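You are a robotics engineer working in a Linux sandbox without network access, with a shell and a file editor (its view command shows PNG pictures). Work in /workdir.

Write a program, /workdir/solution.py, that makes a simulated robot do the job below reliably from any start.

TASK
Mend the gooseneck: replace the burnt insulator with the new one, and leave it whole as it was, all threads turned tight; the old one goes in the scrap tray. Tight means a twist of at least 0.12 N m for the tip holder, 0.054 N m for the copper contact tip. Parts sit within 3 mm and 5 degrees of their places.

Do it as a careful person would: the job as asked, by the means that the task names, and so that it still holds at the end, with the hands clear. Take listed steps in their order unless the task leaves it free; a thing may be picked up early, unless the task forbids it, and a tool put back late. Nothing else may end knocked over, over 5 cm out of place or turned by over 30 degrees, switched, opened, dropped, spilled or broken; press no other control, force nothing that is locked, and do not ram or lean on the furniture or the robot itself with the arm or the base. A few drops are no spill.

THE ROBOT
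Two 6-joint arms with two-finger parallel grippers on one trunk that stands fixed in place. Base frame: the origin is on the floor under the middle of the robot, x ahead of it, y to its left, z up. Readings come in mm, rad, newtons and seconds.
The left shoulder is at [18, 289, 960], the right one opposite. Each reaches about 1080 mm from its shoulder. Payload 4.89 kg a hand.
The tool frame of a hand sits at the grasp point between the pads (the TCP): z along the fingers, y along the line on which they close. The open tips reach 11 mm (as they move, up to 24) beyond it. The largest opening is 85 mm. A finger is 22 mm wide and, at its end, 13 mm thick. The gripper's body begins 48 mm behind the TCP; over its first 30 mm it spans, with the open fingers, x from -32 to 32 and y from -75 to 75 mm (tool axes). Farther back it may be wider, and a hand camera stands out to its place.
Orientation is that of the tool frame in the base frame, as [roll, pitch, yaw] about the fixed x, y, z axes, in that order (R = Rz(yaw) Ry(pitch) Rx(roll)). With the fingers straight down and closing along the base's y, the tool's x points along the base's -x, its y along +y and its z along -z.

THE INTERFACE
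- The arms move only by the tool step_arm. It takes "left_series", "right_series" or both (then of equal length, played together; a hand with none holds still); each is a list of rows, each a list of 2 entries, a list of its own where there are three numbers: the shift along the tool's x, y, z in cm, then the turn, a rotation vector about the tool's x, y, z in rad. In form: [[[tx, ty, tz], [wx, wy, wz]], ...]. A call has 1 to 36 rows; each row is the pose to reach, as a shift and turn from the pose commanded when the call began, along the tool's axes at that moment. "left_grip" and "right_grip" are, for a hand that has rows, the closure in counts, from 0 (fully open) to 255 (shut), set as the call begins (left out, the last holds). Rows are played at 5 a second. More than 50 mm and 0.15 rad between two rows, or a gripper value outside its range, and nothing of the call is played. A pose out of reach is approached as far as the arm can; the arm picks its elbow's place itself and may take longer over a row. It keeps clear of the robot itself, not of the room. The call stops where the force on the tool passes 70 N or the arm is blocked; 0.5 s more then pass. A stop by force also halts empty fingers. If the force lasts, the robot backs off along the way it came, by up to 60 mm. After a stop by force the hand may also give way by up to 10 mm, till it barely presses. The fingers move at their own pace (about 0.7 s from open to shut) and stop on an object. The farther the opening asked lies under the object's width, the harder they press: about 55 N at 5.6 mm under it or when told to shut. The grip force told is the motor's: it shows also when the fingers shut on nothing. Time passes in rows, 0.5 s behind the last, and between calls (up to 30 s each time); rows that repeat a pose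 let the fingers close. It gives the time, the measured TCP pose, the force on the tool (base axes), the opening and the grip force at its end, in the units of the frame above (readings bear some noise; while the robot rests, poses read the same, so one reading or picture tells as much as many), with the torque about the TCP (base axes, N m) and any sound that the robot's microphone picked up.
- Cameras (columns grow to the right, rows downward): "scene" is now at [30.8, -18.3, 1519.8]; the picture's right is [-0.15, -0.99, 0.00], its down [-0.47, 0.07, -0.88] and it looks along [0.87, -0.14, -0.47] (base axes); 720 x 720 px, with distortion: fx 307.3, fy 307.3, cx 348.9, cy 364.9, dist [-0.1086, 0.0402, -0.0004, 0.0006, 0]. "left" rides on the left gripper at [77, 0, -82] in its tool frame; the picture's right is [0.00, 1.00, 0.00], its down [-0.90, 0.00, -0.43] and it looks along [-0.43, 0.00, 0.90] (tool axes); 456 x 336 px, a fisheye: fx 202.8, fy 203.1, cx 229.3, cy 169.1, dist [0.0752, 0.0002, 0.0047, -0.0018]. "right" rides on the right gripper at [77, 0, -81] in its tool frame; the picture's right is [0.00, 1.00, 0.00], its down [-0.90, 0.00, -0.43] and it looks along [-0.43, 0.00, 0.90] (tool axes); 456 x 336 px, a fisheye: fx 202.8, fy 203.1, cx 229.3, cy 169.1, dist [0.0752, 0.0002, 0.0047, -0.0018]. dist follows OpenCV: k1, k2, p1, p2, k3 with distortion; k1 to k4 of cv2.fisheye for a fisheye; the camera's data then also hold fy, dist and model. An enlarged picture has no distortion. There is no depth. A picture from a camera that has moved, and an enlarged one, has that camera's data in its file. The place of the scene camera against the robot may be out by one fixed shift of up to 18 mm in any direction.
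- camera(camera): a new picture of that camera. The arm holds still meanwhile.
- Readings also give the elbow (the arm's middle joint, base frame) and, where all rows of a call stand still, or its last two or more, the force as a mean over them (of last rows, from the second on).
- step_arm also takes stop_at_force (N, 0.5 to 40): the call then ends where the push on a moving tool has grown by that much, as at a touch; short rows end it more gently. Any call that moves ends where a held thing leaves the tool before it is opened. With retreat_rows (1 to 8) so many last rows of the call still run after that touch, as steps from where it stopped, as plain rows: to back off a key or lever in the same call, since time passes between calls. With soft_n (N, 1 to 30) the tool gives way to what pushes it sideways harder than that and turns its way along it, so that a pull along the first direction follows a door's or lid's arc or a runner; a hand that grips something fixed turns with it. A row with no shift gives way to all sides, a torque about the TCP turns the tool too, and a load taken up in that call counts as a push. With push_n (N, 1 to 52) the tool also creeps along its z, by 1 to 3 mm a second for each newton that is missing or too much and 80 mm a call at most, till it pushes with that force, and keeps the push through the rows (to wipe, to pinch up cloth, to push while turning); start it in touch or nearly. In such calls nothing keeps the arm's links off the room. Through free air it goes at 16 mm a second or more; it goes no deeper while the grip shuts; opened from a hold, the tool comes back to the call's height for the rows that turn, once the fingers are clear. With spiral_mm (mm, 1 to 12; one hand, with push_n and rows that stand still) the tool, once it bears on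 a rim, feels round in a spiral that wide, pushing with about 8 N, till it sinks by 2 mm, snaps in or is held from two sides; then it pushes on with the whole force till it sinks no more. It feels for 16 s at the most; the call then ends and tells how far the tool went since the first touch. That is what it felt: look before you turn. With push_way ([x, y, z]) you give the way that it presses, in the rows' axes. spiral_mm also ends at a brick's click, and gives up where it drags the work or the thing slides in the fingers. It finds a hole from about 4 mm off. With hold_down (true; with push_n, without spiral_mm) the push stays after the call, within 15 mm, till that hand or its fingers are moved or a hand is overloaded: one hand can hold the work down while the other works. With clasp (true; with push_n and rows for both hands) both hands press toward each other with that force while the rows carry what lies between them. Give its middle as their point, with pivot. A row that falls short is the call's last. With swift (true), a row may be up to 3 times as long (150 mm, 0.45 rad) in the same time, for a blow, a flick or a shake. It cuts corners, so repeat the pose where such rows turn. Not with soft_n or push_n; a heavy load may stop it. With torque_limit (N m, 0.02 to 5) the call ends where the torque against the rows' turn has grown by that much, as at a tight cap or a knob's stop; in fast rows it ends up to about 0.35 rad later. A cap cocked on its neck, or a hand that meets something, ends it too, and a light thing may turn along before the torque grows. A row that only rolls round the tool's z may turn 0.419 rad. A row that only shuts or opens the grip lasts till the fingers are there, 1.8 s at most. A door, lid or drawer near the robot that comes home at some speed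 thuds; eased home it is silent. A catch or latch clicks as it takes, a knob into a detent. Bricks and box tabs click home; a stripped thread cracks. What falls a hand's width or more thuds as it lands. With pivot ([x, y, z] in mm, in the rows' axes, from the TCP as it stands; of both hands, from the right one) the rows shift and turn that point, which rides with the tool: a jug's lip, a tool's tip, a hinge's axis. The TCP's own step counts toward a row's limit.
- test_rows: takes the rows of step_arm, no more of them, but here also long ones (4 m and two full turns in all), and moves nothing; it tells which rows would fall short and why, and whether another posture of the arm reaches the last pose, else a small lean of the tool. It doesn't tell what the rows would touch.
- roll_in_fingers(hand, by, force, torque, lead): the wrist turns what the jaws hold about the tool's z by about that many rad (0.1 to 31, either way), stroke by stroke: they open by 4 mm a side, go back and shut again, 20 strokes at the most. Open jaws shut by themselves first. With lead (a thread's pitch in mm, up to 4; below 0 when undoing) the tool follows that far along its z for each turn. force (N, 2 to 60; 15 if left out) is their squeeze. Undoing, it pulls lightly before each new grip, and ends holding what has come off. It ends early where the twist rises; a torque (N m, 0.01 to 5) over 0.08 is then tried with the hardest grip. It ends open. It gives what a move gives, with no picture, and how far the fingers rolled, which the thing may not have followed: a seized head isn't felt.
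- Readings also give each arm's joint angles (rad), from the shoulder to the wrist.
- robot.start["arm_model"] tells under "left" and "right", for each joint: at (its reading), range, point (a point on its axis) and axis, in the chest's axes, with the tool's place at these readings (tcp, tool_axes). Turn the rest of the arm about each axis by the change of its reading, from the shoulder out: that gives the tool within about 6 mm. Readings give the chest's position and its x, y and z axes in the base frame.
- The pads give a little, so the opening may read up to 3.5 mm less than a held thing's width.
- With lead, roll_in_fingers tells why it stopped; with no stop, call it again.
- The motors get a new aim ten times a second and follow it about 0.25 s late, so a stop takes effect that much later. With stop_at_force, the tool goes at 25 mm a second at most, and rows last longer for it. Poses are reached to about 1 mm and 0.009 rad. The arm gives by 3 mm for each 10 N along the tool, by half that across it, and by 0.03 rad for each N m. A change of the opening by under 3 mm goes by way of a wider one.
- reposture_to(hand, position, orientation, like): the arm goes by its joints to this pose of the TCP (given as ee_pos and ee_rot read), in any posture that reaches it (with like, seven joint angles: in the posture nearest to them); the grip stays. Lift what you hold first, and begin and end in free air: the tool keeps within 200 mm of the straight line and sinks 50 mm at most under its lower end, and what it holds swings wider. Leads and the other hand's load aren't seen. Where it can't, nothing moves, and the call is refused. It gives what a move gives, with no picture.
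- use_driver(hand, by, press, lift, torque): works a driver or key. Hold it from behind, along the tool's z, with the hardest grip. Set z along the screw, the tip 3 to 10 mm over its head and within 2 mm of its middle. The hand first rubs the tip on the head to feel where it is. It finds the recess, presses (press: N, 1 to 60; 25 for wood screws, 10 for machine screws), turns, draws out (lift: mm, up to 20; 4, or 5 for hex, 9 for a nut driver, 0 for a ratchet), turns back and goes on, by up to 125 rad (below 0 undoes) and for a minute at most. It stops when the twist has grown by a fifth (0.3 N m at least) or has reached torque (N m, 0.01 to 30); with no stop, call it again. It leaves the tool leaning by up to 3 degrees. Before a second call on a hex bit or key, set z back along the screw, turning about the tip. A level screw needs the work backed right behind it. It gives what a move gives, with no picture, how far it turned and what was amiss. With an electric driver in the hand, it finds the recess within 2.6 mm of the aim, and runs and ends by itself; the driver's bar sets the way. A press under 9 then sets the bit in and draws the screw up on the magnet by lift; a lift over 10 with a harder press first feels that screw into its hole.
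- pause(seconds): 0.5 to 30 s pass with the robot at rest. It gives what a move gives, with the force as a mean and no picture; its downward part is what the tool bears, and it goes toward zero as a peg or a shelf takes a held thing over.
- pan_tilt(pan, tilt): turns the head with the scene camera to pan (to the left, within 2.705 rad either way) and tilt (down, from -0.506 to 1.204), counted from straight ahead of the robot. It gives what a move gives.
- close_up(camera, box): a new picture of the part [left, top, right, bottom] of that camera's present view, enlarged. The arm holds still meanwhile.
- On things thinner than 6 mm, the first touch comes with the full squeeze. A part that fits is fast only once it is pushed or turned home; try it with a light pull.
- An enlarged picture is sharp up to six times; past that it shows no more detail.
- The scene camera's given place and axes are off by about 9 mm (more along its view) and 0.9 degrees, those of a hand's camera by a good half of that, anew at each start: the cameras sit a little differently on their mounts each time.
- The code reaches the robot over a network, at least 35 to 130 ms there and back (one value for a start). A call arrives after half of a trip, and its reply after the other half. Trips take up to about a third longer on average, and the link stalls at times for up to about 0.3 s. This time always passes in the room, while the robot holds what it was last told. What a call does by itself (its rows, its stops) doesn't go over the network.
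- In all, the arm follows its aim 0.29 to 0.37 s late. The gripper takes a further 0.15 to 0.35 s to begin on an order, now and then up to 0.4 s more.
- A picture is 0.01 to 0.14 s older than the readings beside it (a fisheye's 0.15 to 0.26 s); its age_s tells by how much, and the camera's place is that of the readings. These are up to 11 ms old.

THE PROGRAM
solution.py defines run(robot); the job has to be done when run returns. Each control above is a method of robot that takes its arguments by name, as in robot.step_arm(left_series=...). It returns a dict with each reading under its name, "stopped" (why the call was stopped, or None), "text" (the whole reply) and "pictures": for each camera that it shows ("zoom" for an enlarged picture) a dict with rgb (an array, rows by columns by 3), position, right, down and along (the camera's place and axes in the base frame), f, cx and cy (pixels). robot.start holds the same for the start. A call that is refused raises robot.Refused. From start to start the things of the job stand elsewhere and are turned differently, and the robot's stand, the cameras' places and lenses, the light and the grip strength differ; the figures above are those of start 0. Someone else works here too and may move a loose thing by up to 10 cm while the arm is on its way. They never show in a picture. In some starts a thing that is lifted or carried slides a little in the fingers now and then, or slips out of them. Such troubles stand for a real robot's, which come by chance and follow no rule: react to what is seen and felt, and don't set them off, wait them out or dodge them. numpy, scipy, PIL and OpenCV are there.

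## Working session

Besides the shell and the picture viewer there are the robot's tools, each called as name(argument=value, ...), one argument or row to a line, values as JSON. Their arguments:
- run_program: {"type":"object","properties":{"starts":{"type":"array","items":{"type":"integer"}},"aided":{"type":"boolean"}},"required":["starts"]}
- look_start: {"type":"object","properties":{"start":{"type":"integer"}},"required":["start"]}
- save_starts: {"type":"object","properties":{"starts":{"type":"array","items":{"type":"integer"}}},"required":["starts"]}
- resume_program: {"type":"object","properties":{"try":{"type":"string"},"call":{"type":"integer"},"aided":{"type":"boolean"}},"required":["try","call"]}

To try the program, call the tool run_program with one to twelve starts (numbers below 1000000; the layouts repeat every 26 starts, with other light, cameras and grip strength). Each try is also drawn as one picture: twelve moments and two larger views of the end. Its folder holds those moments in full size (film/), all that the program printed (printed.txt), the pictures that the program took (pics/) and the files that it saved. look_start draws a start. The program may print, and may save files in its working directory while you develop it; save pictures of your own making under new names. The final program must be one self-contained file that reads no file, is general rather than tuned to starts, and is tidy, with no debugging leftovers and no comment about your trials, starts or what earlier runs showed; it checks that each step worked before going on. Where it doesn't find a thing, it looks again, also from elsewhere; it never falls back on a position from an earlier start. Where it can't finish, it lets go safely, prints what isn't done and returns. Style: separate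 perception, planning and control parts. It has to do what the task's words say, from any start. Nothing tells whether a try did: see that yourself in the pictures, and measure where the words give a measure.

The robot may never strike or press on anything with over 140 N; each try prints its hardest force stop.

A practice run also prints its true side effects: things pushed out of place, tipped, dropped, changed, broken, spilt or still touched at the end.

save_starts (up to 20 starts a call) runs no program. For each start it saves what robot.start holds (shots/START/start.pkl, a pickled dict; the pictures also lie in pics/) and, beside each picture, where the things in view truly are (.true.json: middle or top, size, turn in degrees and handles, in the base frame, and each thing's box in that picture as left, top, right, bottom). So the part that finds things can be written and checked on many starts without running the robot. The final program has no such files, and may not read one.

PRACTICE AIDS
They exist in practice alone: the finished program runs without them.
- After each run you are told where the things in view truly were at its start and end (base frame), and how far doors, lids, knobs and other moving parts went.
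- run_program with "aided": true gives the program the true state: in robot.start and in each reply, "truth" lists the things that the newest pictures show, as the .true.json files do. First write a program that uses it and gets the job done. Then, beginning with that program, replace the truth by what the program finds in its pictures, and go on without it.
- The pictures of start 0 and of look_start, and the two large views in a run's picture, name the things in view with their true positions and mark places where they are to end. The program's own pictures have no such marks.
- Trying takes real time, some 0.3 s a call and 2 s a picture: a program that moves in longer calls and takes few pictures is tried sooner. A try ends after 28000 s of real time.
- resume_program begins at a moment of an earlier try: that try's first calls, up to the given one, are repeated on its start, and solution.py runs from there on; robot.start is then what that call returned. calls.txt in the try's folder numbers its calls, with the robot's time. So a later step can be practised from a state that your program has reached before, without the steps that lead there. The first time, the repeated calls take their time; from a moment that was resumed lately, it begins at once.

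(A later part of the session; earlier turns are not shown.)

```bash
cd /workdir/runs; cut -c1-210 015_start0/log.txt | head -230
```

```text
[   0    0.0] > survey 
[   8    9.2]  = find_neck View [ 887.6 -199.7  764.4] -> P(887.3,-145.1,755.4 y-1.57 t0)  cpu10
[  35   58.0]  = _calibrate (View View View View View View) (10 10 15 0.05) -> None P(889.9,-140.7,740.4 y-1.57 t0) err=[-0.1 -0.7  0.4] true=[890.0, -140.0, 916.0] tilt=0 age=0 eye=[ 3.1 -4.9 16.7  0.7  2.   4
[  40   75.1]  stop: stopped in row 8 (right hand): the force on the tool changed by as much as was asked; the commanded pose now lies on the row's line, as far along as t at [890.4, -141.1, 984.3] F [0.6, 0.5,
[  40   75.1]  = touch_down S(889.9,-140.7,984.6 y0.17 l0.00) 6 -> True dz=-0.3 
[  41   76.2]  = _feel_neck_height  -> None P(889.9,-140.7,740.1 y-1.57 t0) 
[  41   76.2]  = _calibrate (View View View View View View) (3 3 0.1 0.02) -> None P(889.9,-140.7,740.1 y-1.57 t0) err=[-0.1 -0.7  0.1] true=[890.0, -140.0, 916.0] tilt=0 age=0 eye=[ 2.9 -5.1 16.9  0.4  2.8  3.
[  54   95.9]  = _calibrate (View View View) (0.001 0.001 0.001 0.) -> None P(889.9,-140.7,740.1 y-1.57 t0) err=[-0.1 -0.7  0.1] true=[890.0, -140.0, 916.0] tilt=0 age=0 eye=[ -5.3   5.3   1.5   1.4 -13.9   3.5
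[  54   95.9] = survey  -> None P(889.9,-140.7,740.1 y-1.57 t0) leaflet P(1133.9,-184.4,740.1 y-0.02 t0) ['P(913.9,-376.7,740.1 y-1.50 t0)', 'P(893.9,223.3,740.1 y0.00 t0)'] cpu38
[  54   95.9] > search new insulator
[  59  119.0]  = best_fit (View) new insulator (P(793.9,-210.7,740.1 y0.00 t0) P(793.7,-211.5,754.1 y1.83 t90) P(789.1,-212.5,754.1 y0.26 t90) P(786.4,-222.8,754.1 y1.05 t90) P(783.8,-218.2,754.1 y0.52 t90) P(7
[  66  131.4]  = best_fit (View View) new insulator (P(793.3,-211.2,740.1 y0.00 t0) P(795.0,-207.5,744.9 y-2.36 t20) P(791.3,-215.6,744.9 y1.57 t20) P(795.0,-214.9,744.9 y2.36 t20) P(791.3,-208.8,744.9 y-1.57 t
[  66  131.4]  = _confirm new insulator [ 793.3 -211.2  747.1] -> True  cpu7
[  66  131.4] = search  -> None P(793.3,-211.4,739.6 y1.55 t0) err=[ 0.3 -0.4 -0.4] true=[793.0, -211.0, 747.0] tilt=0 age=0 cpu10
[  66  131.4] > strip gas nozzle
[  66  131.4]  > take_on_neck gas nozzle
[  71  151.3]   = take_hold L(gas nozzle P(13.3,0.0,60.6 y-1.41 t160) sq=True) -> None open=26.8 gf=53.4 at P(882.0,-141.8,933.6 y-2.97 t160) 
[  71  151.3]  > draw_out right 958.134
[  72  156.0]   SOUND heard: pop
[  74  157.0]   = check_hold  -> None L(gas nozzle P(13.3,0.0,60.6 y-1.41 t160) sq=True) open=26.8 err=[ 0.3  0.2 -0.4] true=[890.0, -141.0, 1012.0] tilt=0 age=0 
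[  74  157.0]  > park right
[  74  157.0]   > set_down right [789.9 -92.7 740.1] 0.253
[  78  163.9]    = check_hold  -> None L(gas nozzle P(13.3,0.0,60.6 y-1.41 t160) sq=True) open=26.8 err=[ 0.5  0.3 -0.2] true=[790.0, -93.0, 830.0] tilt=0 age=0 
[  81  169.7]    stop: stopped in row 7 (right hand): the force on the tool changed by as much as was asked; the commanded pose now lies on the row's line, as far along as t at [781.4, -95.4, 801.4] F [-0.4, 0.
[  81  169.7]    = touch_down S(781.9,-94.8,801.6 y0.25 l0.35) -> True dz=-0.2 
[  85  174.5]    = see right gas nozzle 6 -> P(789.4,-93.9,740.2 y-1.47 t0) fit=0.80 err=[-0.7 -0.7  0.2] true=[790.0, -93.0, 784.0] tilt=0 age=0 
[  85  174.5] > strip contact tip
[  85  174.5]  > take_on_neck contact tip
[  91  189.1]   = take_hold L(contact tip P(0.0,0.0,33.0 y2.09 t180) sq=True) -> None open=12.7 gf=54.8 at P(890.2,-140.2,953.6 y0.53 t180) 
[  91  189.1]  > unscrew contact tip
[  92  192.5]   = stroke 1 0. -> (1.132 False) S(889.9,-140.7,955.3 y3.07 l0.00) open=12.7 F=[0.3, -0.5, -0.2] 
[  98  201.1]   = take_hold L(contact tip P(0.0,0.0,33.0 y2.55 t180) sq=True) -> None open=12.3 gf=54.7 at P(889.5,-141.0,954.9 y0.98 t180) 
[  99  204.4]   = stroke 1 1.132 -> (2.173 False) S(888.7,-141.3,957.3 y3.07 l0.00) open=12.3 F=[-1.4, 1.9, 0.5] 
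[ 102  210.2]   = take_hold L(contact tip P(0.0,0.0,33.0 y2.55 t180) sq=True) -> None open=12.5 gf=54.7 at P(889.5,-141.1,956.8 y0.98 t180) 
[ 103  213.5]   = stroke 1 2.173 -> (3.215 False) S(888.7,-141.3,958.3 y3.07 l0.00) open=12.5 F=[-0.7, 0.8, -0.1] 
[ 106  219.6]   = take_hold L(contact tip P(0.0,0.0,33.0 y2.55 t180) sq=True) -> None open=12.3 gf=54.2 at P(889.8,-140.7,957.9 y0.98 t180) 
[ 107  222.9]   = stroke 1 3.215 -> (4.257 False) S(888.7,-141.3,959.4 y3.07 l0.00) open=12.3 F=[0.3, 0.5, 0.6] 
[ 108  224.3]   stop: stopped in row 4 (right hand): the force on the tool changed by as much as was asked; the commanded pose now lies on the row's line, as far along as t at [889.4, -140.3, 958.8] F [-0.6, 1.
[ 109  225.2]   = comes_free  -> False  
[ 115  233.7]   = take_hold L(contact tip P(0.0,0.0,33.0 y2.55 t180) sq=True) -> None open=12.5 gf=54.7 at P(890.0,-140.3,958.5 y0.98 t180) 
[ 116  237.1]   = stroke 1 4.257 -> (5.299 False) S(889.9,-140.4,958.1 y3.07 l0.00) open=12.5 F=[1.7, -0.6, 0.4] 
[ 117  238.6]   = comes_free  -> True  
[ 117  238.6]  > draw_out right 928.134
[ 120  240.7]   = check_hold  -> None L(contact tip P(0.0,0.0,33.0 y2.55 t180) sq=True) open=12.5 err=[0.2 0.3 0.3] true=[890.0, -141.0, 957.0] tilt=0 age=0 
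[ 120  240.7]  > park right
[ 120  240.7]   > stand_in_block right
[ 126  252.0]    = find_fixture right Slab -> P(909.8,-370.9,740.1 y-1.57 t0)  
[ 126  252.0]   > set_down right [873.9 -20.7 740.1] 0.308
[ 131  265.6]    = check_hold  -> None L(contact tip P(0.0,0.0,33.0 y2.55 t180) sq=True) open=12.5 err=[ 0.   0.5 -0.6] true=[873.0, -20.0, 805.0] tilt=0 age=0 
[ 134  271.4]    stop: stopped in row 7 (right hand): the force on the tool changed by as much as was asked; the commanded pose now lies on the row's line, as far along as t at [873.3, -20.8, 772.9] F [0.4, 0.4
[ 134  271.4]    = touch_down S(873.9,-20.7,773.1 y0.31 l-0.00) -> True dz=-0.2 
[ 138  275.9]    = see right contact tip 6 -> P(873.2,-20.9,740.2 y0.87 t0) fit=0.80 err=[0.2 0.  0.7] true=[873.0, -21.0, 758.0] tilt=0 age=0 
[ 138  275.9] > strip gas diffuser
[ 138  275.9]  > take_on_neck gas diffuser
[ 147  290.4]   = take_hold L(gas diffuser P(0.0,0.0,25.6 y-1.40 t180) sq=True) -> None open=19.5 gf=54.4 at P(889.6,-140.2,931.6 y-2.97 t180) 
[ 147  290.4]  > draw_out right 928.134
[ 150  293.5]   = check_hold  -> None L(gas diffuser P(0.0,0.0,25.6 y-1.40 t180) sq=True) open=19.5 err=[-0.1 -0.2  0.1] true=[890.0, -140.0, 945.0] tilt=0 age=0 
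[ 150  293.5]  > park right
[ 150  293.5]   > set_down right [ 801.9 -284.7  740.1] 0.002
[ 154  301.1]    = check_hold  -> None L(gas diffuser P(0.0,0.0,25.6 y-1.40 t180) sq=True) open=19.5 err=[-0.7  0.2 -0.5] true=[803.0, -286.0, 793.0] tilt=0 age=0 
[ 157  306.8]    stop: stopped in row 7 (right hand): the force on the tool changed by as much as was asked; the commanded pose now lies on the row's line, as far along as t at [801.7, -285.6, 765.4] F [0.4, 0.
[ 157  306.8]    = touch_down S(801.9,-284.7,765.7 y0.00 l-0.00) -> True dz=-0.3 
[ 161  311.1]    = see right gas diffuser 6 -> P(801.9,-286.3,740.1 y-1.74 t0) fit=0.88 err=[-0.1 -0.3  0.1] true=[802.0, -286.0, 747.0] tilt=0 age=0 
[ 161  311.1] > strip tip holder
[ 161  311.1]  > take_on_neck tip holder
[ 167  326.1]   = take_hold L(tip holder P(0.0,0.0,25.6 y2.62 t180) sq=True) -> None open=16.5 gf=54.8 at P(889.8,-140.7,921.2 y1.04 t180) 
[ 167  326.1]  > unscrew tip holder
[ 168  329.4]   = stroke 1 0. -> (1.028 False) S(889.9,-140.7,922.8 y3.07 l0.00) open=16.5 F=[-4.3, -0.1, 2.3] 
[ 172  336.8]   = take_hold L(tip holder P(0.0,0.0,25.6 y2.55 t180) sq=True) -> None open=16.8 gf=55.3 at P(890.0,-140.3,922.8 y0.98 t180) 
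[ 173  340.0]   = stroke 1 1.028 -> (2.069 False) S(889.3,-141.0,925.1 y3.07 l0.00) open=16.8 F=[1.6, 2.9, 0.2] 
[ 176  346.0]   = take_hold L(tip holder P(0.0,0.0,25.6 y2.55 t180) sq=True) -> None open=16.8 gf=54.5 at P(889.9,-140.5,924.0 y0.97 t180) 
[ 177  349.3]   = stroke 1 2.069 -> (3.111 False) S(889.3,-141.0,926.1 y3.07 l0.00) open=16.8 F=[0.6, 1.2, 0.5] 
[ 182  356.9]   = take_hold L(tip holder P(0.0,0.0,25.6 y2.55 t180) sq=True) -> None open=16.8 gf=55.1 at P(889.6,-140.5,924.8 y0.97 t180) 
[ 183  360.2]   = stroke 1 3.111 -> (4.153 False) S(889.7,-141.4,926.8 y3.07 l0.00) open=16.8 F=[-2.9, 2.4, -0.1] 
[ 184  361.5]   stop: stopped in row 4 (right hand): the force on the tool changed by as much as was asked; the commanded pose now lies on the row's line, as far along as t at [889.9, -140.4, 925.9] F [-0.1, 0.
[ 185  362.4]   = comes_free  -> False  
[ 192  372.4]   = take_hold L(tip holder P(0.0,0.0,25.6 y2.55 t180) sq=True) -> None open=16.9 gf=54.9 at P(889.7,-140.7,925.0 y0.97 t180) 
[ 193  375.7]   = stroke 1 4.153 -> (5.195 False) S(889.3,-139.6,926.3 y3.07 l0.00) open=16.9 F=[0.5, -0.6, 0.7] 
[ 194  377.2]   = comes_free  -> True  
[ 194  377.2]  > draw_out right 904.634
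[ 197  379.5]   = check_hold  -> None L(tip holder P(0.0,0.0,25.6 y2.55 t180) sq=True) open=16.9 err=[-0.8 -0.  -1.2] true=[890.0, -140.0, 932.0] tilt=0 age=0 
[ 197  379.5]  > park right
[ 197  379.5]   > set_down right [813.9  15.3 740.1] 0.369
[ 201  388.2]    = check_hold  -> None L(tip holder P(0.0,0.0,25.6 y2.55 t180) sq=True) open=16.9 err=[ 0.7 -0.2 -0.4] true=[814.0, 16.0, 802.0] tilt=0 age=0 
[ 204  393.9]    stop: stopped in row 7 (right hand): the force on the tool changed by as much as was asked; the commanded pose now lies on the row's line, as far along as t at [814.0, 15.3, 764.9] F [0.0, 0.8,
[ 204  393.9]    = touch_down S(813.9,15.3,765.7 y0.37 l-0.00) -> True dz=-0.8 
[ 208  398.4]    = see right tip holder 6 -> P(813.3,14.4,740.2 y1.41 t0) fit=0.86 err=[-0.6 -0.6  0.2] true=[814.0, 15.0, 756.0] tilt=0 age=0 
[ 208  398.4] > strip steel sleeve
[ 208  398.4]  > take_on_neck steel sleeve
[ 213  409.3]   = take_hold L(steel sleeve P(0.0,0.0,25.6 y-1.40 t180) sq=True) -> None open=19.6 gf=54.6 at P(889.6,-140.8,906.4 y-2.98 t180) 
[ 213  409.3]  > draw_out right 904.634
[ 216  412.6]   = check_hold  -> None L(steel sleeve P(0.0,0.0,25.6 y-1.40 t180) sq=True) open=19.6 err=[-0.4 -0.5  0.9] true=[890.0, -141.0, 921.0] tilt=0 age=0 
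[ 216  412.6]  > park right
[ 216  412.6]   > set_down right [ 849.9 -332.7  740.1] -0.059
[ 220  419.6]    = check_hold  -> None L(steel sleeve P(0.0,0.0,25.6 y-1.40 t180) sq=True) open=19.6 err=[ 0.1 -0.3  0.9] true=[851.0, -333.0, 792.0] tilt=0 age=0 
[ 223  424.9]    stop: stopped in row 5 (right hand): the force on the tool changed by as much as was asked; the commanded pose now lies on the row's line, as far along as t at [850.4, -332.0, 766.3] F [0.5, 0.
[ 223  424.9]    = touch_down S(849.9,-332.7,765.7 y-0.06 l-0.00) -> True dz=0.6 
[ 227  429.4]    = see right steel sleeve 6 -> P(851.2,-332.7,740.2 y-1.80 t0) fit=0.85 err=[ 0.1 -0.6  0.2] true=[851.0, -332.0, 748.0] tilt=0 age=0 
[ 227  429.4] > strip green ring
[ 227  429.4]  > take_on_neck green ring
[ 235  443.3]   = take_hold L(green ring P(0.0,0.0,25.6 y-1.40 t180) sq=True) -> None open=19.6 gf=55.0 at P(889.8,-140.5,897.3 y-2.97 t180) 
[ 235  443.3]  > draw_out right 904.634
[ 238  446.9]   = check_hold  -> None L(green ring P(0.0,0.0,25.6 y-1.40 t180) sq=True) open=19.6 err=[-0.1  0.2 -0.6] true=[890.0, -141.0, 920.0] tilt=0 age=0 
[ 238  446.9]  > park right
[ 238  446.9]   > set_down right [ 789.9 -356.7  740.1] -0.098
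[ 242  454.2]    = check_hold  -> None L(green ring P(0.0,0.0,25.6 y-1.40 t180) sq=True) open=19.6 err=[-0.1 -0.4 -0.1] true=[791.0, -357.0, 788.0] tilt=1 age=0 
[ 245  459.9]    stop: stopped in row 7 (right hand): the force on the tool changed by as much as was asked; the commanded pose now lies on the row's line, as far along as t at [790.7, -357.0, 765.5] F [0.7, 0.
[ 245  459.9]    = touch_down S(789.9,-356.7,765.7 y-0.10 l-0.00) -> True dz=-0.2 
[ 249  464.4]    = see right green ring 6 -> P(790.5,-357.2,740.2 y-1.84 t0) fit=0.88 err=[-0.5 -0.1  0.2] true=[791.0, -357.0, 744.0] tilt=0 age=0 
[ 249  464.4] > strip burnt insulator
[ 249  464.4]  > take_on_neck burnt insulator
[ 256  478.9]   = take_hold L(burnt insulator P(0.0,0.0,25.6 y-1.40 t180) sq=True) -> None open=27.3 gf=52.8 at P(889.5,-141.0,884.0 y-2.97 t180) 
[ 256  478.9]  > draw_out right 904.634
[ 259  483.0]   = check_hold  -> None L(burnt insulator P(0.0,0.0,25.6 y-1.40 t180) sq=True) open=27.3 err=[-0.5  0.1  0.1] true=[890.0, -141.0, 921.0] tilt=0 age=0 
[ 259  483.0]  > park right
[ 259  483.0]   > set_down right [789.9  75.3 740.1] 0.444
[ 263  490.9]    = check_hold  -> None L(burnt insulator P(0.0,0.0,25.6 y-1.40 t180) sq=True) open=27.3 err=[-0.1  0.1  0.6] true=[790.0, 75.0, 791.0] tilt=0 age=0 
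[ 266  496.3]    stop: stopped in row 5 (right hand): the force on the tool changed by as much as was asked; the commanded pose now lies on the row's line, as far along as t at [789.5, 75.5, 765.9] F [0.2, -1.0
[ 266  496.3]    = touch_down S(789.9,75.3,765.7 y0.44 l-0.00) -> True dz=0.2 
[ 270  500.5]    = see right burnt insulator 6 -> P(789.7,75.3,740.2 y-1.30 t0) fit=0.83 err=[-0.3 -0.7  0.2] true=[790.0, 76.0, 747.0] tilt=0 age=0 
[ 270  500.5] > fit new insulator
[ 270  500.5]  > fetch right new insulator method
[ 270  500.5]   > pick_up right new insulator
[ 276  511.0]    = see right new insulator 10 -> P(793.4,-211.5,739.6 y1.55 t0) fit=0.87 err=[ 0.4 -0.5 -0.4] true=[793.0, -211.0, 747.0] tilt=0 age=0 
[ 283  518.9]    = see right new insulator 4 -> P(793.7,-211.3,739.6 y1.55 t0) fit=0.88 err=[ 0.7 -0.3 -0.4] true=[793.0, -211.0, 747.0] tilt=0 age=0 
[ 285  522.2]    = take_hold L(new insulator P(0.0,-0.0,25.9 y1.70 t180) sq=True) -> None open=27.1 gf=53.0 at P(794.1,-210.9,765.1 y-3.04 t180) 
[ 288  525.3]    = check_hold  -> None L(new insulator P(0.0,-0.0,25.9 y1.70 t180) sq=True) open=27.1 err=[ 0.4  0.1 -1.2] true=[794.0, -212.0, 793.0] tilt=0 age=0 
[ 288  525.3]  > bring_over right [ 889.9 -140.7  904.6] 0.171
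[ 291  529.5]   = check_hold  -> None L(new insulator P(0.0,-0.0,25.9 y1.70 t180) sq=True) open=27.1 err=[ 1.4  0.2 -0.3] true=[846.0, -156.0, 924.0] tilt=0 age=0 
[ 295  534.2]   = check_hold  -> None L(new insulator P(0.0,-0.0,25.9 y1.70 t180) sq=True) open=27.1 err=[ 0.7 -0.1 -1.3] true=[890.0, -141.0, 923.0] tilt=0 age=0 
[ 298  537.5]  > push_home right 904.634 46.5
[ 299  545.1]   stop: stopped in row 3 (right hand): it sank and bears again, or is held from two sides; the commanded pose is now the measured one at [890.5, -140.5, 882.9] F [-0.7, -0.4, -0.2]
[ 299  545.1]  = push_home  -> None over=-1.2 xy=[0.8 0.4] 
[ 303  549.7]  = see_on_neck new insulator -> True (0.87 0.623) err=[-0.1 -0.7  0.1] true=[890.0, -140.0, 865.0] tilt=0 age=0 
[ 303  549.7] > fit green ring
[ 303  549.7]  > fetch right green ring method
[ 303  549.7]   > pick_up right green ring
[ 308  558.3]    = see right green ring 10 -> P(790.4,-357.1,740.2 y-1.84 t0) fit=0.88 err=[-0.6 -0.1  0.2] true=[791.0, -357.0, 744.0] tilt=0 age=0 
[ 312  563.5]    = see right green ring 4 -> P(790.5,-357.2,740.2 y-1.84 t0) fit=0.89 err=[-0.5 -0.2  0.2] true=[791.0, -357.0, 744.0] tilt=0 age=0 
[ 313  565.9]    = take_hold L(green ring P(-0.0,-0.0,25.6 y-1.40 t180) sq=True) -> None open=19.7 gf=54.9 at P(790.6,-356.0,765.5 y3.05 t180) 
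[ 316  569.1]    = check_hold  -> None L(green ring P(-0.0,-0.0,25.6 y-1.40 t180) sq=True) open=19.7 err=[ 0.1  0.4 -0.5] true=[791.0, -357.0, 790.0] tilt=0 age=0 
[ 316  569.1]  > bring_over right [ 889.9 -140.7  904.6] 0.171
[ 319  574.4]   = check_hold  -> None L(green ring P(-0.0,-0.0,25.6 y-1.40 t180) sq=True) open=19.7 err=[-0.2  0.6  0.1] true=[848.0, -155.0, 920.0] tilt=0 age=0 
[ 323  579.1]   = check_hold  -> None L(green ring P(-0.0,-0.0,25.6 y-1.40 t180) sq=True) open=19.7 err=[ 0.1  0.4 -0.4] true=[890.0, -141.0, 919.0] tilt=0 age=0 
[ 325  581.5]  > push_home right 904.634 32.5
[ 326  589.4]   stop: stopped in row 3 (right hand): it sank and bears again, or is held from two sides; the commanded pose is now the measured one at [889.1, -140.7, 897.5] F [0.7, 0.2, -0.1]
[ 326  589.4]  = push_home  -> None over=-0.2 xy=[-0.4  0.1] 
[ 330  593.7]  = see_on_neck green ring -> True (0.407 0.665) err=[-0.1  0.3  0.1] true=[890.0, -141.0, 876.0] tilt=0 age=0 
[ 330  593.7] > fit steel sleeve
[ 330  593.7]  > fetch right steel sleeve method
[ 330  593.7]   > pick_up right steel sleeve
[ 336  602.6]    = see right steel sleeve 10 -> P(850.8,-332.5,740.2 y-1.81 t0) fit=0.86 err=[-0.2 -0.5  0.2] true=[851.0, -332.0, 748.0] tilt=0 age=0 
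[ 340  607.6]    = see right steel sleeve 4 -> P(850.9,-332.4,740.2 y-1.81 t0) fit=0.88 err=[-0.2 -0.3  0.2] true=[851.0, -332.0, 748.0] tilt=0 age=0 
[ 341  610.0]    = take_hold L(steel sleeve P(-0.0,-0.0,25.6 y-1.39 t180) sq=True) -> None open=19.8 gf=55.2 at P(851.1,-332.5,766.2 y3.08 t180) 
[ 344  613.1]    = check_hold  -> None L(steel sleeve P(-0.0,-0.0,25.6 y-1.39 t180) sq=True) open=19.8 err=[ 0.6 -0.5  0.2] true=[850.0, -333.0, 793.0] tilt=0 age=0 
[ 344  613.1]  > bring_over right [ 889.9 -140.7  904.6] 0.171
[ 348  619.4]   = check_hold  -> None L(steel sleeve P(-0.0,-0.0,25.6 y-1.39 t180) sq=True) open=19.8 err=[-0.4  0.6  0.1] true=[848.0, -155.0, 924.0] tilt=0 age=0 
[ 352  624.0]   = check_hold  -> None L(steel sleeve P(-0.0,-0.0,25.6 y-1.39 t180) sq=True) open=19.8 err=[0.6 0.3 0.4] true=[890.0, -141.0, 923.0] tilt=0 age=0 
[ 355  627.1]  > push_home right 904.634 24.5
[ 356  634.6]   stop: stopped in row 3 (right hand): it sank and bears again, or is held from two sides; the commanded pose is now the measured one at [891.0, -140.2, 906.3] F [-1.2, -0.5, 0.8]
[ 356  634.6]  = push_home  -> None over=0.6 xy=[0.9 0.4] 
[ 360  638.8]  = see_on_neck steel sleeve -> True (1.185 0.809) err=[-0.1 -0.7  0.1] true=[890.0, -140.0, 888.0] tilt=0 age=0 
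[ 360  638.8] > fit tip holder
[ 360  638.8]  > fetch right tip holder method
[ 360  638.8]   > pick_up right tip holder
[ 365  646.6]    = see right tip holder 10 -> P(813.3,14.6,740.2 y1.42 t0) fit=0.84 err=[-0.7 -0.4  0.2] true=[814.0, 15.0, 756.0] tilt=0 age=0 
[ 369  651.6]    = see right tip holder 4 -> P(813.5,14.4,740.1 y1.38 t0) fit=0.82 err=[-0.5 -0.5  0.1] true=[814.0, 15.0, 756.0] tilt=0 age=0 
[ 372  655.0]    = take_hold L(tip holder P(0.0,-0.0,25.6 y2.09 t180) sq=True) -> None open=16.6 gf=54.6 at P(813.7,14.4,765.9 y-2.77 t180) 
[ 375  658.1]    = check_hold  -> None L(tip holder P(0.0,-0.0,25.6 y2.09 t180) sq=True) open=16.6 err=[-0.   0.1  0.3] true=[814.0, 14.0, 800.0] tilt=0 age=0 
[ 375  658.1]  > bring_over right [ 889.9 -140.7  904.6] 2.971
[ 379  666.8]   = check_hold  -> None L(tip holder P(0.0,-0.0,25.6 y2.09 t180) sq=True) open=16.6 err=[-0.2 -0.5  0.5] true=[848.0, -155.0, 931.0] tilt=0 age=0 
[ 383  671.5]   = check_hold  -> None L(tip holder P(0.0,-0.0,25.6 y2.09 t180) sq=True) open=16.6 err=[ 0.3 -0.   0.3] true=[890.0, -141.0, 930.0] tilt=0 age=0 
[ 386  674.6]  > push_home right 904.634 3.5
[ 387  680.9]   stop: stopped in row 3 (right hand): it sank and bears again, or is held from two sides; the commanded pose is now the measured one at [889.6, -140.1, 927.3] F [0.2, -0.7, 1.0]
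[ 387  680.9]  = push_home  -> None over=0.6 xy=[-0.3  0.6] 
[ 387  680.9]  > screw_home tip holder
[ 388  688.4]   = stroke -1 5. -> (3.865 False) S(889.6,-140.4,926.3 y-2.73 l-0.00) open=16.6 F=[0.0, -0.8, 3.1] 
[ 389  689.8]   stop: stopped in row 4 (right hand): the force on the tool changed by as much as was asked; the commanded pose now lies on the row's line, as far along as t at [889.6, -140.4, 926.3] F [-0.5, 0.
[ 390  690.7]   = comes_free  -> False  
[ 394  697.6]   = take_hold L(tip holder P(0.0,0.0,25.6 y0.93 t180) sq=True) -> None open=17.0 gf=54.3 at P(890.2,-140.5,925.1 y-0.64 t180) 
[ 395  704.5]   = stroke -1 3.865 -> (2.824 False) S(890.3,-140.9,924.7 y-2.73 l-0.00) open=17.0 F=[1.1, 3.1, 0.3] 
[ 399  711.5]   = take_hold L(tip holder P(0.0,0.0,25.6 y0.94 t180) sq=True) -> None open=16.8 gf=54.8 at P(889.7,-140.0,924.9 y-0.64 t180) 
[ 400  718.3]   = stroke -1 2.824 -> (1.782 False) S(889.6,-140.7,923.5 y-2.73 l-0.00) open=16.8 F=[0.2, 0.5, 0.1] 
[ 404  725.3]   = take_hold L(tip holder P(0.0,0.0,25.6 y0.94 t180) sq=True) -> None open=16.9 gf=54.3 at P(890.2,-140.7,923.1 y-0.63 t180) 
[ 405  732.2]   = stroke -1 1.782 -> (0.74 False) S(890.1,-140.7,921.6 y-2.73 l-0.00) open=16.9 F=[1.9, 4.0, -0.6] 
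[ 409  739.4]   = take_hold L(tip holder P(0.0,0.0,25.6 y0.94 t180) sq=True) -> None open=17.1 gf=55.1 at P(889.5,-140.3,922.9 y-0.64 t180) 
[ 410  744.9]   stop: stopped in row 25 (right hand): the torque grew by the amount asked; the commanded pose is now the measured one at [889.9, -140.7, 922.0] F [0.6, -0.3, -0.8]
[ 410  744.9]   = stroke -1 0.74 -> (0. True) S(889.9,-140.7,922.0 y-1.39 l0.00) open=17.1 F=[0.6, -0.3, -0.8] 
[ 410  744.9]   > tighten tip holder
[ 416  751.2]    = twist  -> 0.022  
[ 422  757.5]    = twist  -> 0.044  
[ 428  763.9]    = twist  -> 0.062  
[ 434  770.2]    = twist  -> 0.072  
[ 440  776.6]    = twist  -> 0.1  
[ 446  782.9]    = twist  -> 0.168  
[ 452  789.2]    = twist  -> 0.2  
[ 458  795.6]    = twist  -> 0.242  
[ 458  795.6]   = tighten  -> True open=17.3 
[ 462  800.2]  = see_on_neck tip holder -> True (-1.345 0.866) err=[-0.1 -0.7  0.1] true=[890.0, -140.0, 912.0] tilt=0 age=0 
[ 462  800.2] > fit gas diffuser
[ 462  800.2]  > fetch right gas diffuser method
[ 462  800.2]   > pick_up right gas diffuser
[ 468  811.7]    = see right gas diffuser 10 -> P(801.8,-286.2,740.1 y-1.74 t0) fit=0.89 err=[-0.2 -0.2  0.1] true=[802.0, -286.0, 747.0] tilt=0 age=0 
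[ 473  817.5]    = see right gas diffuser 4 -> P(801.9,-286.3,740.1 y-1.74 t0) fit=0.88 err=[-0.1 -0.3  0.1] true=[802.0, -286.0, 747.0] tilt=0 age=0 
[ 474  819.8]    = take_hold L(gas diffuser P(0.0,0.0,25.6 y-1.41 t180) sq=True) -> None open=19.7 gf=54.7 at P(801.7,-286.2,765.6 y3.14 t180) 
[ 477  822.9]    = check_hold  -> None L(gas diffuser P(0.0,0.0,25.6 y-1.41 t180) sq=True) open=19.7 err=[-0.6 -0.5  0.1] true=[803.0, -286.0, 792.0] tilt=0 age=0 
[ 477  822.9]  > bring_over right [ 889.9 -140.7  928.1] 0.171
[ 480  827.6]   = check_hold  -> None L(gas diffuser P(0.0,0.0,25.6 y-1.41 t180) sq=True) open=19.7 err=[-0.5 -0.1 -0.4] true=[847.0, -155.0, 947.0] tilt=0 age=0 
[ 484  832.0]   = check_hold  -> None L(gas diffuser P(0.0,0.0,25.6 y-1.41 t180) sq=True) open=19.7 err=[-0.2 -0.5  0. ] true=[890.0, -140.0, 946.0] tilt=0 age=0 
[ 487  835.1]  > push_home right 928.134 22
[ 488  843.4]   stop: stopped in row 3 (right hand): it sank and bears again, or is held from two sides; the commanded pose is now the measured one at [890.1, -140.1, 931.5] F [-0.5, -0.2, -0.6]
[ 488  843.4]  = push_home  -> None over=-0.2 xy=[0.3 0.6] 
[ 492  847.5]  = see_on_neck gas diffuser -> True (1.503 0.701) err=[-0.1 -0.7  0.1] true=[890.0, -140.0, 913.0] tilt=0 age=0 
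[ 492  847.5] > fit contact tip
[ 492  847.5]  > fetch right contact tip method
[ 492  847.5]   > pick_up right contact tip
[ 497  855.1]    = see right contact tip 10 -> P(873.4,-20.7,740.2 y0.86 t0) fit=0.80 err=[0.4 0.3 0.7] true=[873.0, -21.0, 758.0] tilt=0 age=0 
[ 501  860.2]    = see right contact tip 4 -> P(873.4,-20.8,740.2 y0.83 t0) fit=0.80 err=[0.4 0.1 0.7] true=[873.0, -21.0, 758.0] tilt=0 age=0 
[ 502  862.1]    = take_hold L(contact tip P(-0.0,0.0,33.0 y2.59 t180) sq=True) -> None open=12.3 gf=55.0 at P(873.7,-20.8,772.9 y-2.84 t180) 
[ 505  865.2]    = check_hold  -> None L(contact tip P(-0.0,0.0,33.0 y2.59 t180) sq=True) open=12.3 err=[-0.4  0.2 -0.1] true=[873.0, -22.0, 803.0] tilt=1 age=0 
[ 505  865.2]  > bring_over right [ 889.9 -140.7  928.1] 2.971
[ 509  874.8]   = check_hold  -> None L(contact tip P(-0.0,0.0,33.0 y2.59 t180) sq=True) open=12.3 err=[-0.2 -0.2  0.1] true=[847.0, -155.0, 958.0] tilt=0 age=0 
[ 513  879.2]   = check_hold  -> None L(contact tip P(-0.0,0.0,33.0 y2.59 t180) sq=True) open=12.3 err=[ 0.1 -0.1 -0.1] true=[890.0, -141.0, 956.0] tilt=0 age=0 
[ 516  882.4]  > push_home right 928.134 2.
[ 517  885.8]   stop: stopped in row 3 (right hand): it sank and bears again, or is held from two sides; the commanded pose is now the measured one at [889.9, -140.4, 959.2] F [1.0, 0.4, 0.4]
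[ 517  885.8]  = push_home  -> None over=0.1 xy=[0.1 0.3] 
[ 517  885.8]  > screw_home contact tip
[ 518  893.2]   = stroke -1 5. -> (3.865 False) S(889.8,-140.3,958.0 y-2.73 l-0.00) open=12.3 F=[1.5, 0.4, 3.1] 
[ 519  894.7]   stop: stopped in row 4 (right hand): the force on the tool changed by as much as was asked; the commanded pose now lies on the row's line, as far along as t at [889.8, -140.4, 958.0] F [-0.5, -0
[ 520  895.6]   = comes_free  -> False  
```

View /workdir/runs/015_start9/film.png

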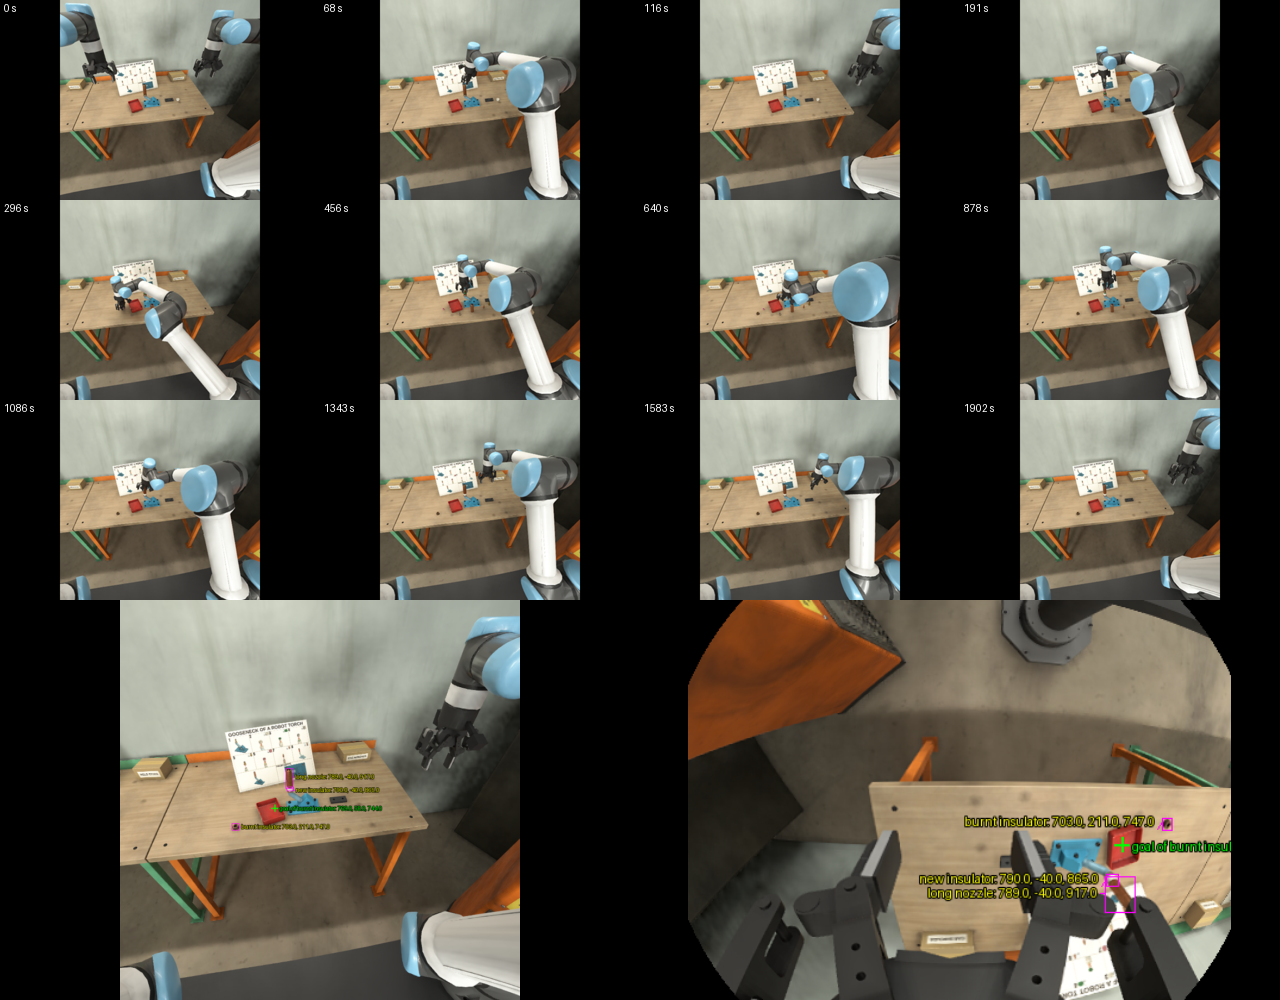

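```bash
cd /workdir/runs; grep -n -A28 'slipped' 015_start9/log.txt | cut -c1-200 | grep -v best_fit | head -30; echo ...; grep -A22 'fit gas nozzle' 015_start9/log.txt | tail -14 | cut -c1-200;  grep -h 'see_on_neck' 015_*/log.txt | cut -c15-150 | sort | head -60
```

```text
93:[ 210  406.7]   TROUBLE it slipped out of the fingers | move S(789.6,-41.3,939.7 y0.32 l0.00) 5 S(789.8,-40.7,936.9 y0.32 l-0.00) open 12.5 0.0 F [1.2, 0.3, 0.2]
94-[ 210  406.7] > free_hands 
95-[ 213  411.6] > search steel sleeve
96-[ 217  415.9]  = see_on_neck steel sleeve -> True (0.853 0.772) err=[-0.3 -0.7 -0. ] true=[790.0, -40.0, 888.0] tilt=0 age=0 
97-[ 217  415.9] = search  -> None P(789.7,-40.7,880.0 y-1.58 t0) err=[-0.3 -0.7 -0. ] true=[790.0, -40.0, 888.0] tilt=0 age=0 
98-[ 217  415.9] > strip steel sleeve
99-[ 217  415.9]  > take_on_neck steel sleeve
100-[ 221  423.9]   = take_hold L(steel sleeve P(0.0,0.0,25.6 y-1.25 t180) sq=True) -> None open=19.2 gf=25.6 at P(789.6,-40.2,904.9 y-2.82 t180) 
101-[ 221  423.9]  > draw_out right 904.498
102-[ 224  427.2]   = check_hold  -> None L(steel sleeve P(0.0,0.0,25.6 y-1.25 t180) sq=True) open=19.2 err=[-0.6 -0.1 -1.1] true=[790.0, -40.0, 923.0] tilt=0 age=0 
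103-[ 224  427.2]  > park right
104-[ 224  427.2]   > set_down right [665.7  19.3 740. ] 0.448
105-[ 229  435.1]    = check_hold  -> None L(steel sleeve P(0.0,0.0,25.6 y-1.25 t180) sq=True) open=19.2 err=[-0.1 -0.7 -1. ] true=[666.0, 20.0, 795.0] tilt=0 age=0 
106-[ 232  441.1]    stop: stopped in row 7 (right hand): the force on the tool changed by as much as was asked; the commanded pose now lies on the row's line, as far along as t at [666.2, 19.4, 764.8
107-[ 232  441.1]    = touch_down S(665.7,19.3,765.6 y0.45 l-0.00) -> True dz=-0.8 
108-[ 236  445.6]    = see right steel sleeve 6 -> P(666.2,18.8,740.0 y-1.45 t0) fit=0.81 err=[ 0.2 -1.2  0. ] true=[666.0, 20.0, 748.0] tilt=0 age=0 
109-[ 236  445.6] > strip green ring
110-[ 236  445.6]  > take_on_neck green ring
111-[ 241  456.5]   = take_hold L(green ring P(0.0,0.0,25.6 y-1.25 t180) sq=True) -> None open=18.8 gf=24.8 at P(789.9,-40.4,897.5 y-2.83 t180) 
112-[ 241  456.5]  > draw_out right 904.498
113-[ 244  460.1]   = check_hold  -> None L(green ring P(0.0,0.0,25.6 y-1.25 t180) sq=True) open=18.8 err=[-0.  -0.1  0. ] true=[790.0, -40.0, 919.0] tilt=0 age=0 
114-[ 244  460.1]  > park right
115-[ 244  460.1]   > set_down right [677.7 139.3 740. ] 0.313
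116-[ 248  467.2]    = check_hold  -> None L(green ring P(0.0,0.0,25.6 y-1.25 t180) sq=True) open=18.8 err=[ 0.3  0.3 -0.4] true=[678.0, 139.0, 789.0] tilt=0 age=0 
117-[ 251  472.7]    stop: stopped in row 6 (right hand): the force on the tool changed by as much as was asked; the commanded pose now lies on the row's line, as far along as t at [678.3, 138.6, 765.
118-[ 251  472.7]    = touch_down S(677.7,139.3,765.6 y0.31 l-0.00) -> True dz=-0.2 
119-[ 255  477.3]    = see right green ring 6 -> P(677.8,137.8,740.1 y-1.57 t0) fit=0.89 err=[-0.2 -0.1  0.1] true=[678.0, 138.0, 744.0] tilt=0 age=0 
120-[ 255  477.3] > strip burnt insulator
121-[ 255  477.3]  > take_on_neck burnt insulator
...
[ 867 1826.1]  = best_fit (View) gas nozzle (P(879.7,-302.7,753.5 y3.14 t90) P(791.7,-300.7,753.5 y0.00 t90) P(777.7,-240.7,753.5 y-1.57 t90) P(777.7,-320.7,753.5 y1.57 t90) P(915.7,-292.7,753.5 y3.14
[ 874 1841.0]  = best_fit (View View) gas nozzle (P(878.8,-296.5,753.5 y3.14 t90) P(790.8,-296.5,753.5 y0.00 t90) P(875.3,-279.2,753.5 y-2.88 t90) P(836.8,-240.5,767.5 y-1.57 t90) P(872.7,-279.8,779.5
[ 874 1841.0]  = _confirm gas nozzle [ 834.8 -302.5  753.5] -> False  cpu16
[ 878 1862.5]  = best_fit (View) gas nozzle (P(773.7,-236.7,753.5 y-1.57 t90) P(773.7,-324.7,753.5 y1.57 t90) P(773.7,-264.7,753.5 y-1.57 t90) P(603.7,-410.7,753.5 y1.57 t90) P(677.7,-482.7,753.5 y3.1
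[ 885 1877.8]  = best_fit (View View) gas nozzle (P(791.8,-315.1,772.5 y1.57 t90) P(791.8,-227.1,772.5 y-1.57 t90) P(781.1,-311.1,798.5 y-1.83 t110) P(781.1,-235.2,798.5 y1.83 t110) P(802.5,-315.1,771
[ 885 1877.8]  = _confirm gas nozzle [ 773.8 -275.1  753.5] -> True  cpu17
[ 885 1877.8] = search  -> None P(788.4,-314.4,791.8 y-1.75 t97) err=[   2.1 -230.8 -130.3] true=[789.0, -40.0, 917.0] tilt=3 age=0 cpu89
[ 885 1877.8] > fit gas nozzle
[ 885 1877.8]  > fetch right gas nozzle method
[ 886 1898.0]   > pick_up left gas nozzle
[ 886 1898.0]    TROUBLE the fingers cannot get at it | pick_up left gas nozzle S(460.0,-420.1,1169.9 y0.00 l0.00) open 60.7 0.1 F [-0.2, -0.3, -1.0]
[ 886 1898.0] > withdraw 
[ 886 1898.0]  > free_hands 
[ 889 1901.5] END
 = see_on_neck contact tip -> True (-0.412 0.77) err=[-0.3 -0.7 -0.5] true=[790.0, -40.0, 940.0] tilt=0 age=0 
 = see_on_neck contact tip -> True (-0.463 0.817) err=[ 0.4 -0.1 -0.5] true=[840.0, -40.0, 940.0] tilt=0 age=0 
 = see_on_neck contact tip -> True (0.21 0.766) err=[-0.1 -0.2 -0.4] true=[790.0, -190.0, 940.0] tilt=0 age=0 
 = see_on_neck contact tip -> True (0.841 0.762) err=[-0.1 -0.7 -0.4] true=[890.0, -140.0, 940.0] tilt=0 age=0 
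 = see_on_neck contact tip -> True (0.902 0.801) err=[ 0.2 -0.5 -0.3] true=[790.0, -40.0, 940.0] tilt=0 age=0 
 = see_on_neck contact tip -> True (1.141 0.776) err=[-0.2 -0.1 -0.5] true=[790.0, -190.0, 940.0] tilt=0 age=0 
 = see_on_neck gas diffuser -> True (-0.4 0.709) err=[ 0.2 -0.5  0.2] true=[790.0, -40.0, 913.0] tilt=0 age=0 
 = see_on_neck gas diffuser -> True (0.114 0.69) err=[-0.1 -0.2  0.1] true=[790.0, -190.0, 913.0] tilt=0 age=0 
 = see_on_neck gas diffuser -> True (0.861 0.644) err=[-0.2  0.9  0. ] true=[790.0, -191.0, 913.0] tilt=0 age=0 
 = see_on_neck gas diffuser -> True (0.981 0.693) err=[ 0.4 -0.1 -0. ] true=[840.0, -40.0, 913.0] tilt=0 age=0 
 = see_on_neck gas diffuser -> True (1.28 0.672) err=[-0.3 -0.7 -0. ] true=[790.0, -40.0, 913.0] tilt=0 age=0 
 = see_on_neck gas diffuser -> True (1.503 0.701) err=[-0.1 -0.7  0.1] true=[890.0, -140.0, 913.0] tilt=0 age=0 
 = see_on_neck gas nozzle -> False (-1.674 0.341)  
 = see_on_neck gas nozzle -> False (-1.774 0.361) err=[ 0.7 -0.7 -1. ] true=[789.0, -40.0, 917.0] tilt=3 age=0 
 = see_on_neck gas nozzle -> True (-0.571 0.782) err=[0.2 0.5 0.2] true=[790.0, -41.0, 916.0] tilt=0 age=0 
 = see_on_neck gas nozzle -> True (-0.933 0.743) err=[ 0.4  0.9 -0. ] true=[840.0, -41.0, 916.0] tilt=1 age=0 
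 = see_on_neck gas nozzle -> True (-1.624 0.485) err=[ 0.9 -0.7  0.1] true=[889.0, -140.0, 916.0] tilt=2 age=0 
 = see_on_neck gas nozzle -> True (0.466 0.659) err=[-0.2 -0.1  0. ] true=[790.0, -190.0, 916.0] tilt=1 age=0 
 = see_on_neck gas nozzle -> True (1.801 0.614) err=[-1.1 -0.2  0.1] true=[791.0, -190.0, 916.0] tilt=2 age=0 
 = see_on_neck green ring -> True (-0.485 0.645) err=[ 0.4 -0.1 -0. ] true=[840.0, -40.0, 876.0] tilt=0 age=0 
 = see_on_neck green ring -> True (-1.179 0.603) err=[-0.3 -0.7 -0. ] true=[790.0, -40.0, 876.0] tilt=0 age=0 
 = see_on_neck green ring -> True (-1.353 0.602) err=[-0.2  0.9  0. ] true=[790.0, -191.0, 876.0] tilt=0 age=0 
 = see_on_neck green ring -> True (-1.434 0.61) err=[-0.1 -0.2  0.1] true=[790.0, -190.0, 876.0] tilt=0 age=0 
 = see_on_neck green ring -> True (0.407 0.665) err=[-0.1  0.3  0.1] true=[890.0, -141.0, 876.0] tilt=0 age=0 
 = see_on_neck green ring -> True (1.531 0.678) err=[ 0.2 -0.5  0.2] true=[790.0, -40.0, 876.0] tilt=0 age=0 
 = see_on_neck new insulator -> True (-0.099 0.612) err=[-0.1 -0.2  0.1] true=[790.0, -190.0, 865.0] tilt=0 age=0 
 = see_on_neck new insulator -> True (-0.413 0.637) err=[ 0.4 -0.1 -0. ] true=[840.0, -40.0, 865.0] tilt=0 age=0 
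 = see_on_neck new insulator -> True (0.84 0.61) err=[-0.3 -0.7 -0. ] true=[790.0, -40.0, 865.0] tilt=0 age=0 
 = see_on_neck new insulator -> True (0.87 0.623) err=[-0.1 -0.7  0.1] true=[890.0, -140.0, 865.0] tilt=0 age=0 
 = see_on_neck new insulator -> True (0.914 0.675) err=[ 0.2 -0.5  0.2] true=[790.0, -40.0, 865.0] tilt=0 age=0 
 = see_on_neck new insulator -> True (0.97 0.631) err=[-0.2 -0.1  0. ] true=[790.0, -190.0, 865.0] tilt=0 age=0 
 = see_on_neck steel sleeve -> True (-0.008 0.794) err=[ 0.4 -0.1 -0. ] true=[840.0, -40.0, 888.0] tilt=0 age=0 
 = see_on_neck steel sleeve -> True (-0.765 0.783) err=[ 0.2 -0.5  0.2] true=[790.0, -40.0, 888.0] tilt=0 age=0 
 = see_on_neck steel sleeve -> True (0.689 0.809) err=[-0.2 -0.1  0. ] true=[790.0, -190.0, 888.0] tilt=0 age=0 
 = see_on_neck steel sleeve -> True (0.853 0.772) err=[-0.3 -0.7 -0. ] true=[790.0, -40.0, 888.0] tilt=0 age=0 
 = see_on_neck steel sleeve -> True (1.032 0.78) err=[-0.1 -0.2  0.1] true=[790.0, -190.0, 888.0] tilt=0 age=0 
 = see_on_neck steel sleeve -> True (1.185 0.809) err=[-0.1 -0.7  0.1] true=[890.0, -140.0, 888.0] tilt=0 age=0 
 = see_on_neck steel sleeve -> True (1.973 0.821) err=[-0.3 -0.7 -0. ] true=[790.0, -40.0, 888.0] tilt=0 age=0 
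 = see_on_neck tip holder -> True (-0.655 0.839) err=[ 0.2 -0.5  0.2] true=[790.0, -40.0, 912.0] tilt=0 age=0 
 = see_on_neck tip holder -> True (-0.705 0.882) err=[ 0.4 -0.1 -0. ] true=[840.0, -40.0, 912.0] tilt=0 age=0 
 = see_on_neck tip holder -> True (-0.767 0.863) err=[-0.1 -0.2  0.1] true=[790.0, -190.0, 912.0] tilt=0 age=0 
 = see_on_neck tip holder -> True (-1.175 0.843) err=[-0.3 -0.7 -0. ] true=[790.0, -40.0, 912.0] tilt=0 age=0 
 = see_on_neck tip holder -> True (-1.243 0.813) err=[-0.2 -0.1  0. ] true=[790.0, -190.0, 912.0] tilt=0 age=0 
 = see_on_neck tip holder -> True (-1.345 0.866) err=[-0.1 -0.7  0.1] true=[890.0, -140.0, 912.0] tilt=0 age=0 
```

```bash
cd /workdir/runs; for s in 9 0 20 16; do echo == $s; grep -A19 '> fit gas nozzle' 015_start$s/log.txt | head -20 | grep -v '>  *[a-z_]* right' | cut -c1-230 | sed 's/stopped in row . (right hand)//; s/; the commanded pose is now the measured one//' | tail -9; done; grep -h SOUND 015_*/log.txt | cut -c15- | sort | uniq -c
```

```text
== 9
[ 592 1085.6]   SOUND heard: snap
[ 592 1085.6]   stop: : it sank and bears again, or is held from two sides at [779.4, -43.1, 932.5] F [0.8, -0.5, 1.8]
[ 592 1085.6]  = push_home  -> None over=-0.4 xy=[1.4 0.6] 
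[ 606 1106.5]  = see_on_neck gas nozzle -> False (-1.774 0.361) err=[ 0.7 -0.7 -1. ] true=[789.0, -40.0, 917.0] tilt=3 age=0 
[ 606 1106.5]  TROUBLE it is not seen on its seat | fit gas nozzle S(773.0,-15.1,1028.5 y-0.99 l0.42) open 49.5 0.0 F [0.6, -0.3, -0.2]
[ 606 1106.5] > free_hands 
[ 608 1109.8] > search gas nozzle
[ 617 1124.7]  = see_on_neck gas nozzle -> False (-1.674 0.341)  
[ 621 1130.8]  = best_fit (View) gas nozzle (P(741.2,-22.1,753.5 y0.26 t90) P(813.7,-28.7,836.0 y3.14 t180) P(809.6,-34.7,753.5 y0.52 t90) P(879.8,5.3,753.5 y-2.62 t90) P(863.7,-2.7,740.0 y0.00 t0) P(902.8,-35.8,753.5 y2.36 t90) P
== 0
[ 578 1029.3]   SOUND heard: snap
[ 578 1029.3]   stop: : it sank and bears again, or is held from two sides at [879.2, -141.4, 932.9] F [0.8, 0.3, 1.9]
[ 578 1029.3]  = push_home  -> None over=-0.4 xy=[-0.1 -0.8] 
[ 582 1034.7]  = see_on_neck gas nozzle -> True (-1.624 0.485) err=[ 0.9 -0.7  0.1] true=[889.0, -140.0, 916.0] tilt=2 age=0 
[ 582 1034.7] > scrap burnt insulator
[ 582 1034.7]  > fetch left burnt insulator function
[ 583 1039.3]   > pick_up left burnt insulator
[ 587 1046.5]    = see left burnt insulator 10 -> P(790.1,75.1,740.2 y-1.30 t0) fit=0.84 err=[ 0.1 -0.9  0.2] true=[790.0, 76.0, 747.0] tilt=0 age=0 
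[ 593 1053.3]    = see left burnt insulator 4 -> P(790.2,75.0,740.2 y-1.30 t0) fit=0.87 err=[ 0.2 -1.   0.2] true=[790.0, 76.0, 747.0] tilt=0 age=0 
== 20
[ 571 1032.8]   SOUND heard: snap
[ 571 1032.8]   stop: : it sank and bears again, or is held from two sides at [782.7, -191.8, 932.9] F [-1.5, -0.3, 1.9]
[ 571 1032.8]  = push_home  -> None over=-0.6 xy=[1.8 0.8] 
[ 575 1038.0]  = see_on_neck gas nozzle -> True (1.801 0.614) err=[-1.1 -0.2  0.1] true=[791.0, -190.0, 916.0] tilt=2 age=0 
[ 575 1038.0] > scrap burnt insulator
[ 575 1038.0]  > fetch left burnt insulator function
[ 576 1042.2]   > pick_up left burnt insulator
[ 580 1049.4]    = see left burnt insulator 10 -> P(702.7,13.6,740.2 y-1.29 t0) fit=0.80 err=[-0.3 -0.4  0.2] true=[703.0, 14.0, 747.0] tilt=0 age=0 
[ 586 1056.2]    = see left burnt insulator 4 -> P(702.6,13.5,740.1 y-1.30 t0) fit=0.82 err=[-0.4 -0.5  0.1] true=[703.0, 14.0, 747.0] tilt=0 age=0 
== 16
[ 619 1132.0]   SOUND heard: snap
[ 619 1132.0]   stop: : it sank and bears again, or is held from two sides at [781.3, -43.9, 932.4] F [-0.8, -0.7, 1.5]
[ 619 1132.0]  = push_home  -> None over=-0.6 xy=[2.6 1.5] 
[ 623 1137.5]  = see_on_neck gas nozzle -> True (-0.571 0.782) err=[0.2 0.5 0.2] true=[790.0, -41.0, 916.0] tilt=0 age=0 
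[ 623 1137.5] > scrap burnt insulator
[ 623 1137.5]  > fetch left burnt insulator function
[ 624 1142.1]   > pick_up left burnt insulator
[ 628 1149.4]    = see left burnt insulator 10 -> P(654.3,18.3,740.2 y-1.43 t0) fit=0.78 err=[ 0.3 -0.6  0.2] true=[654.0, 19.0, 747.0] tilt=0 age=0 
[ 636 1158.5]    = see left burnt insulator 4 -> P(654.6,18.3,740.2 y-1.43 t0) fit=0.83 err=[ 0.6 -0.6  0.2] true=[654.0, 19.0, 747.0] tilt=0 age=0 
      6   SOUND heard: pop
      6   SOUND heard: snap
```

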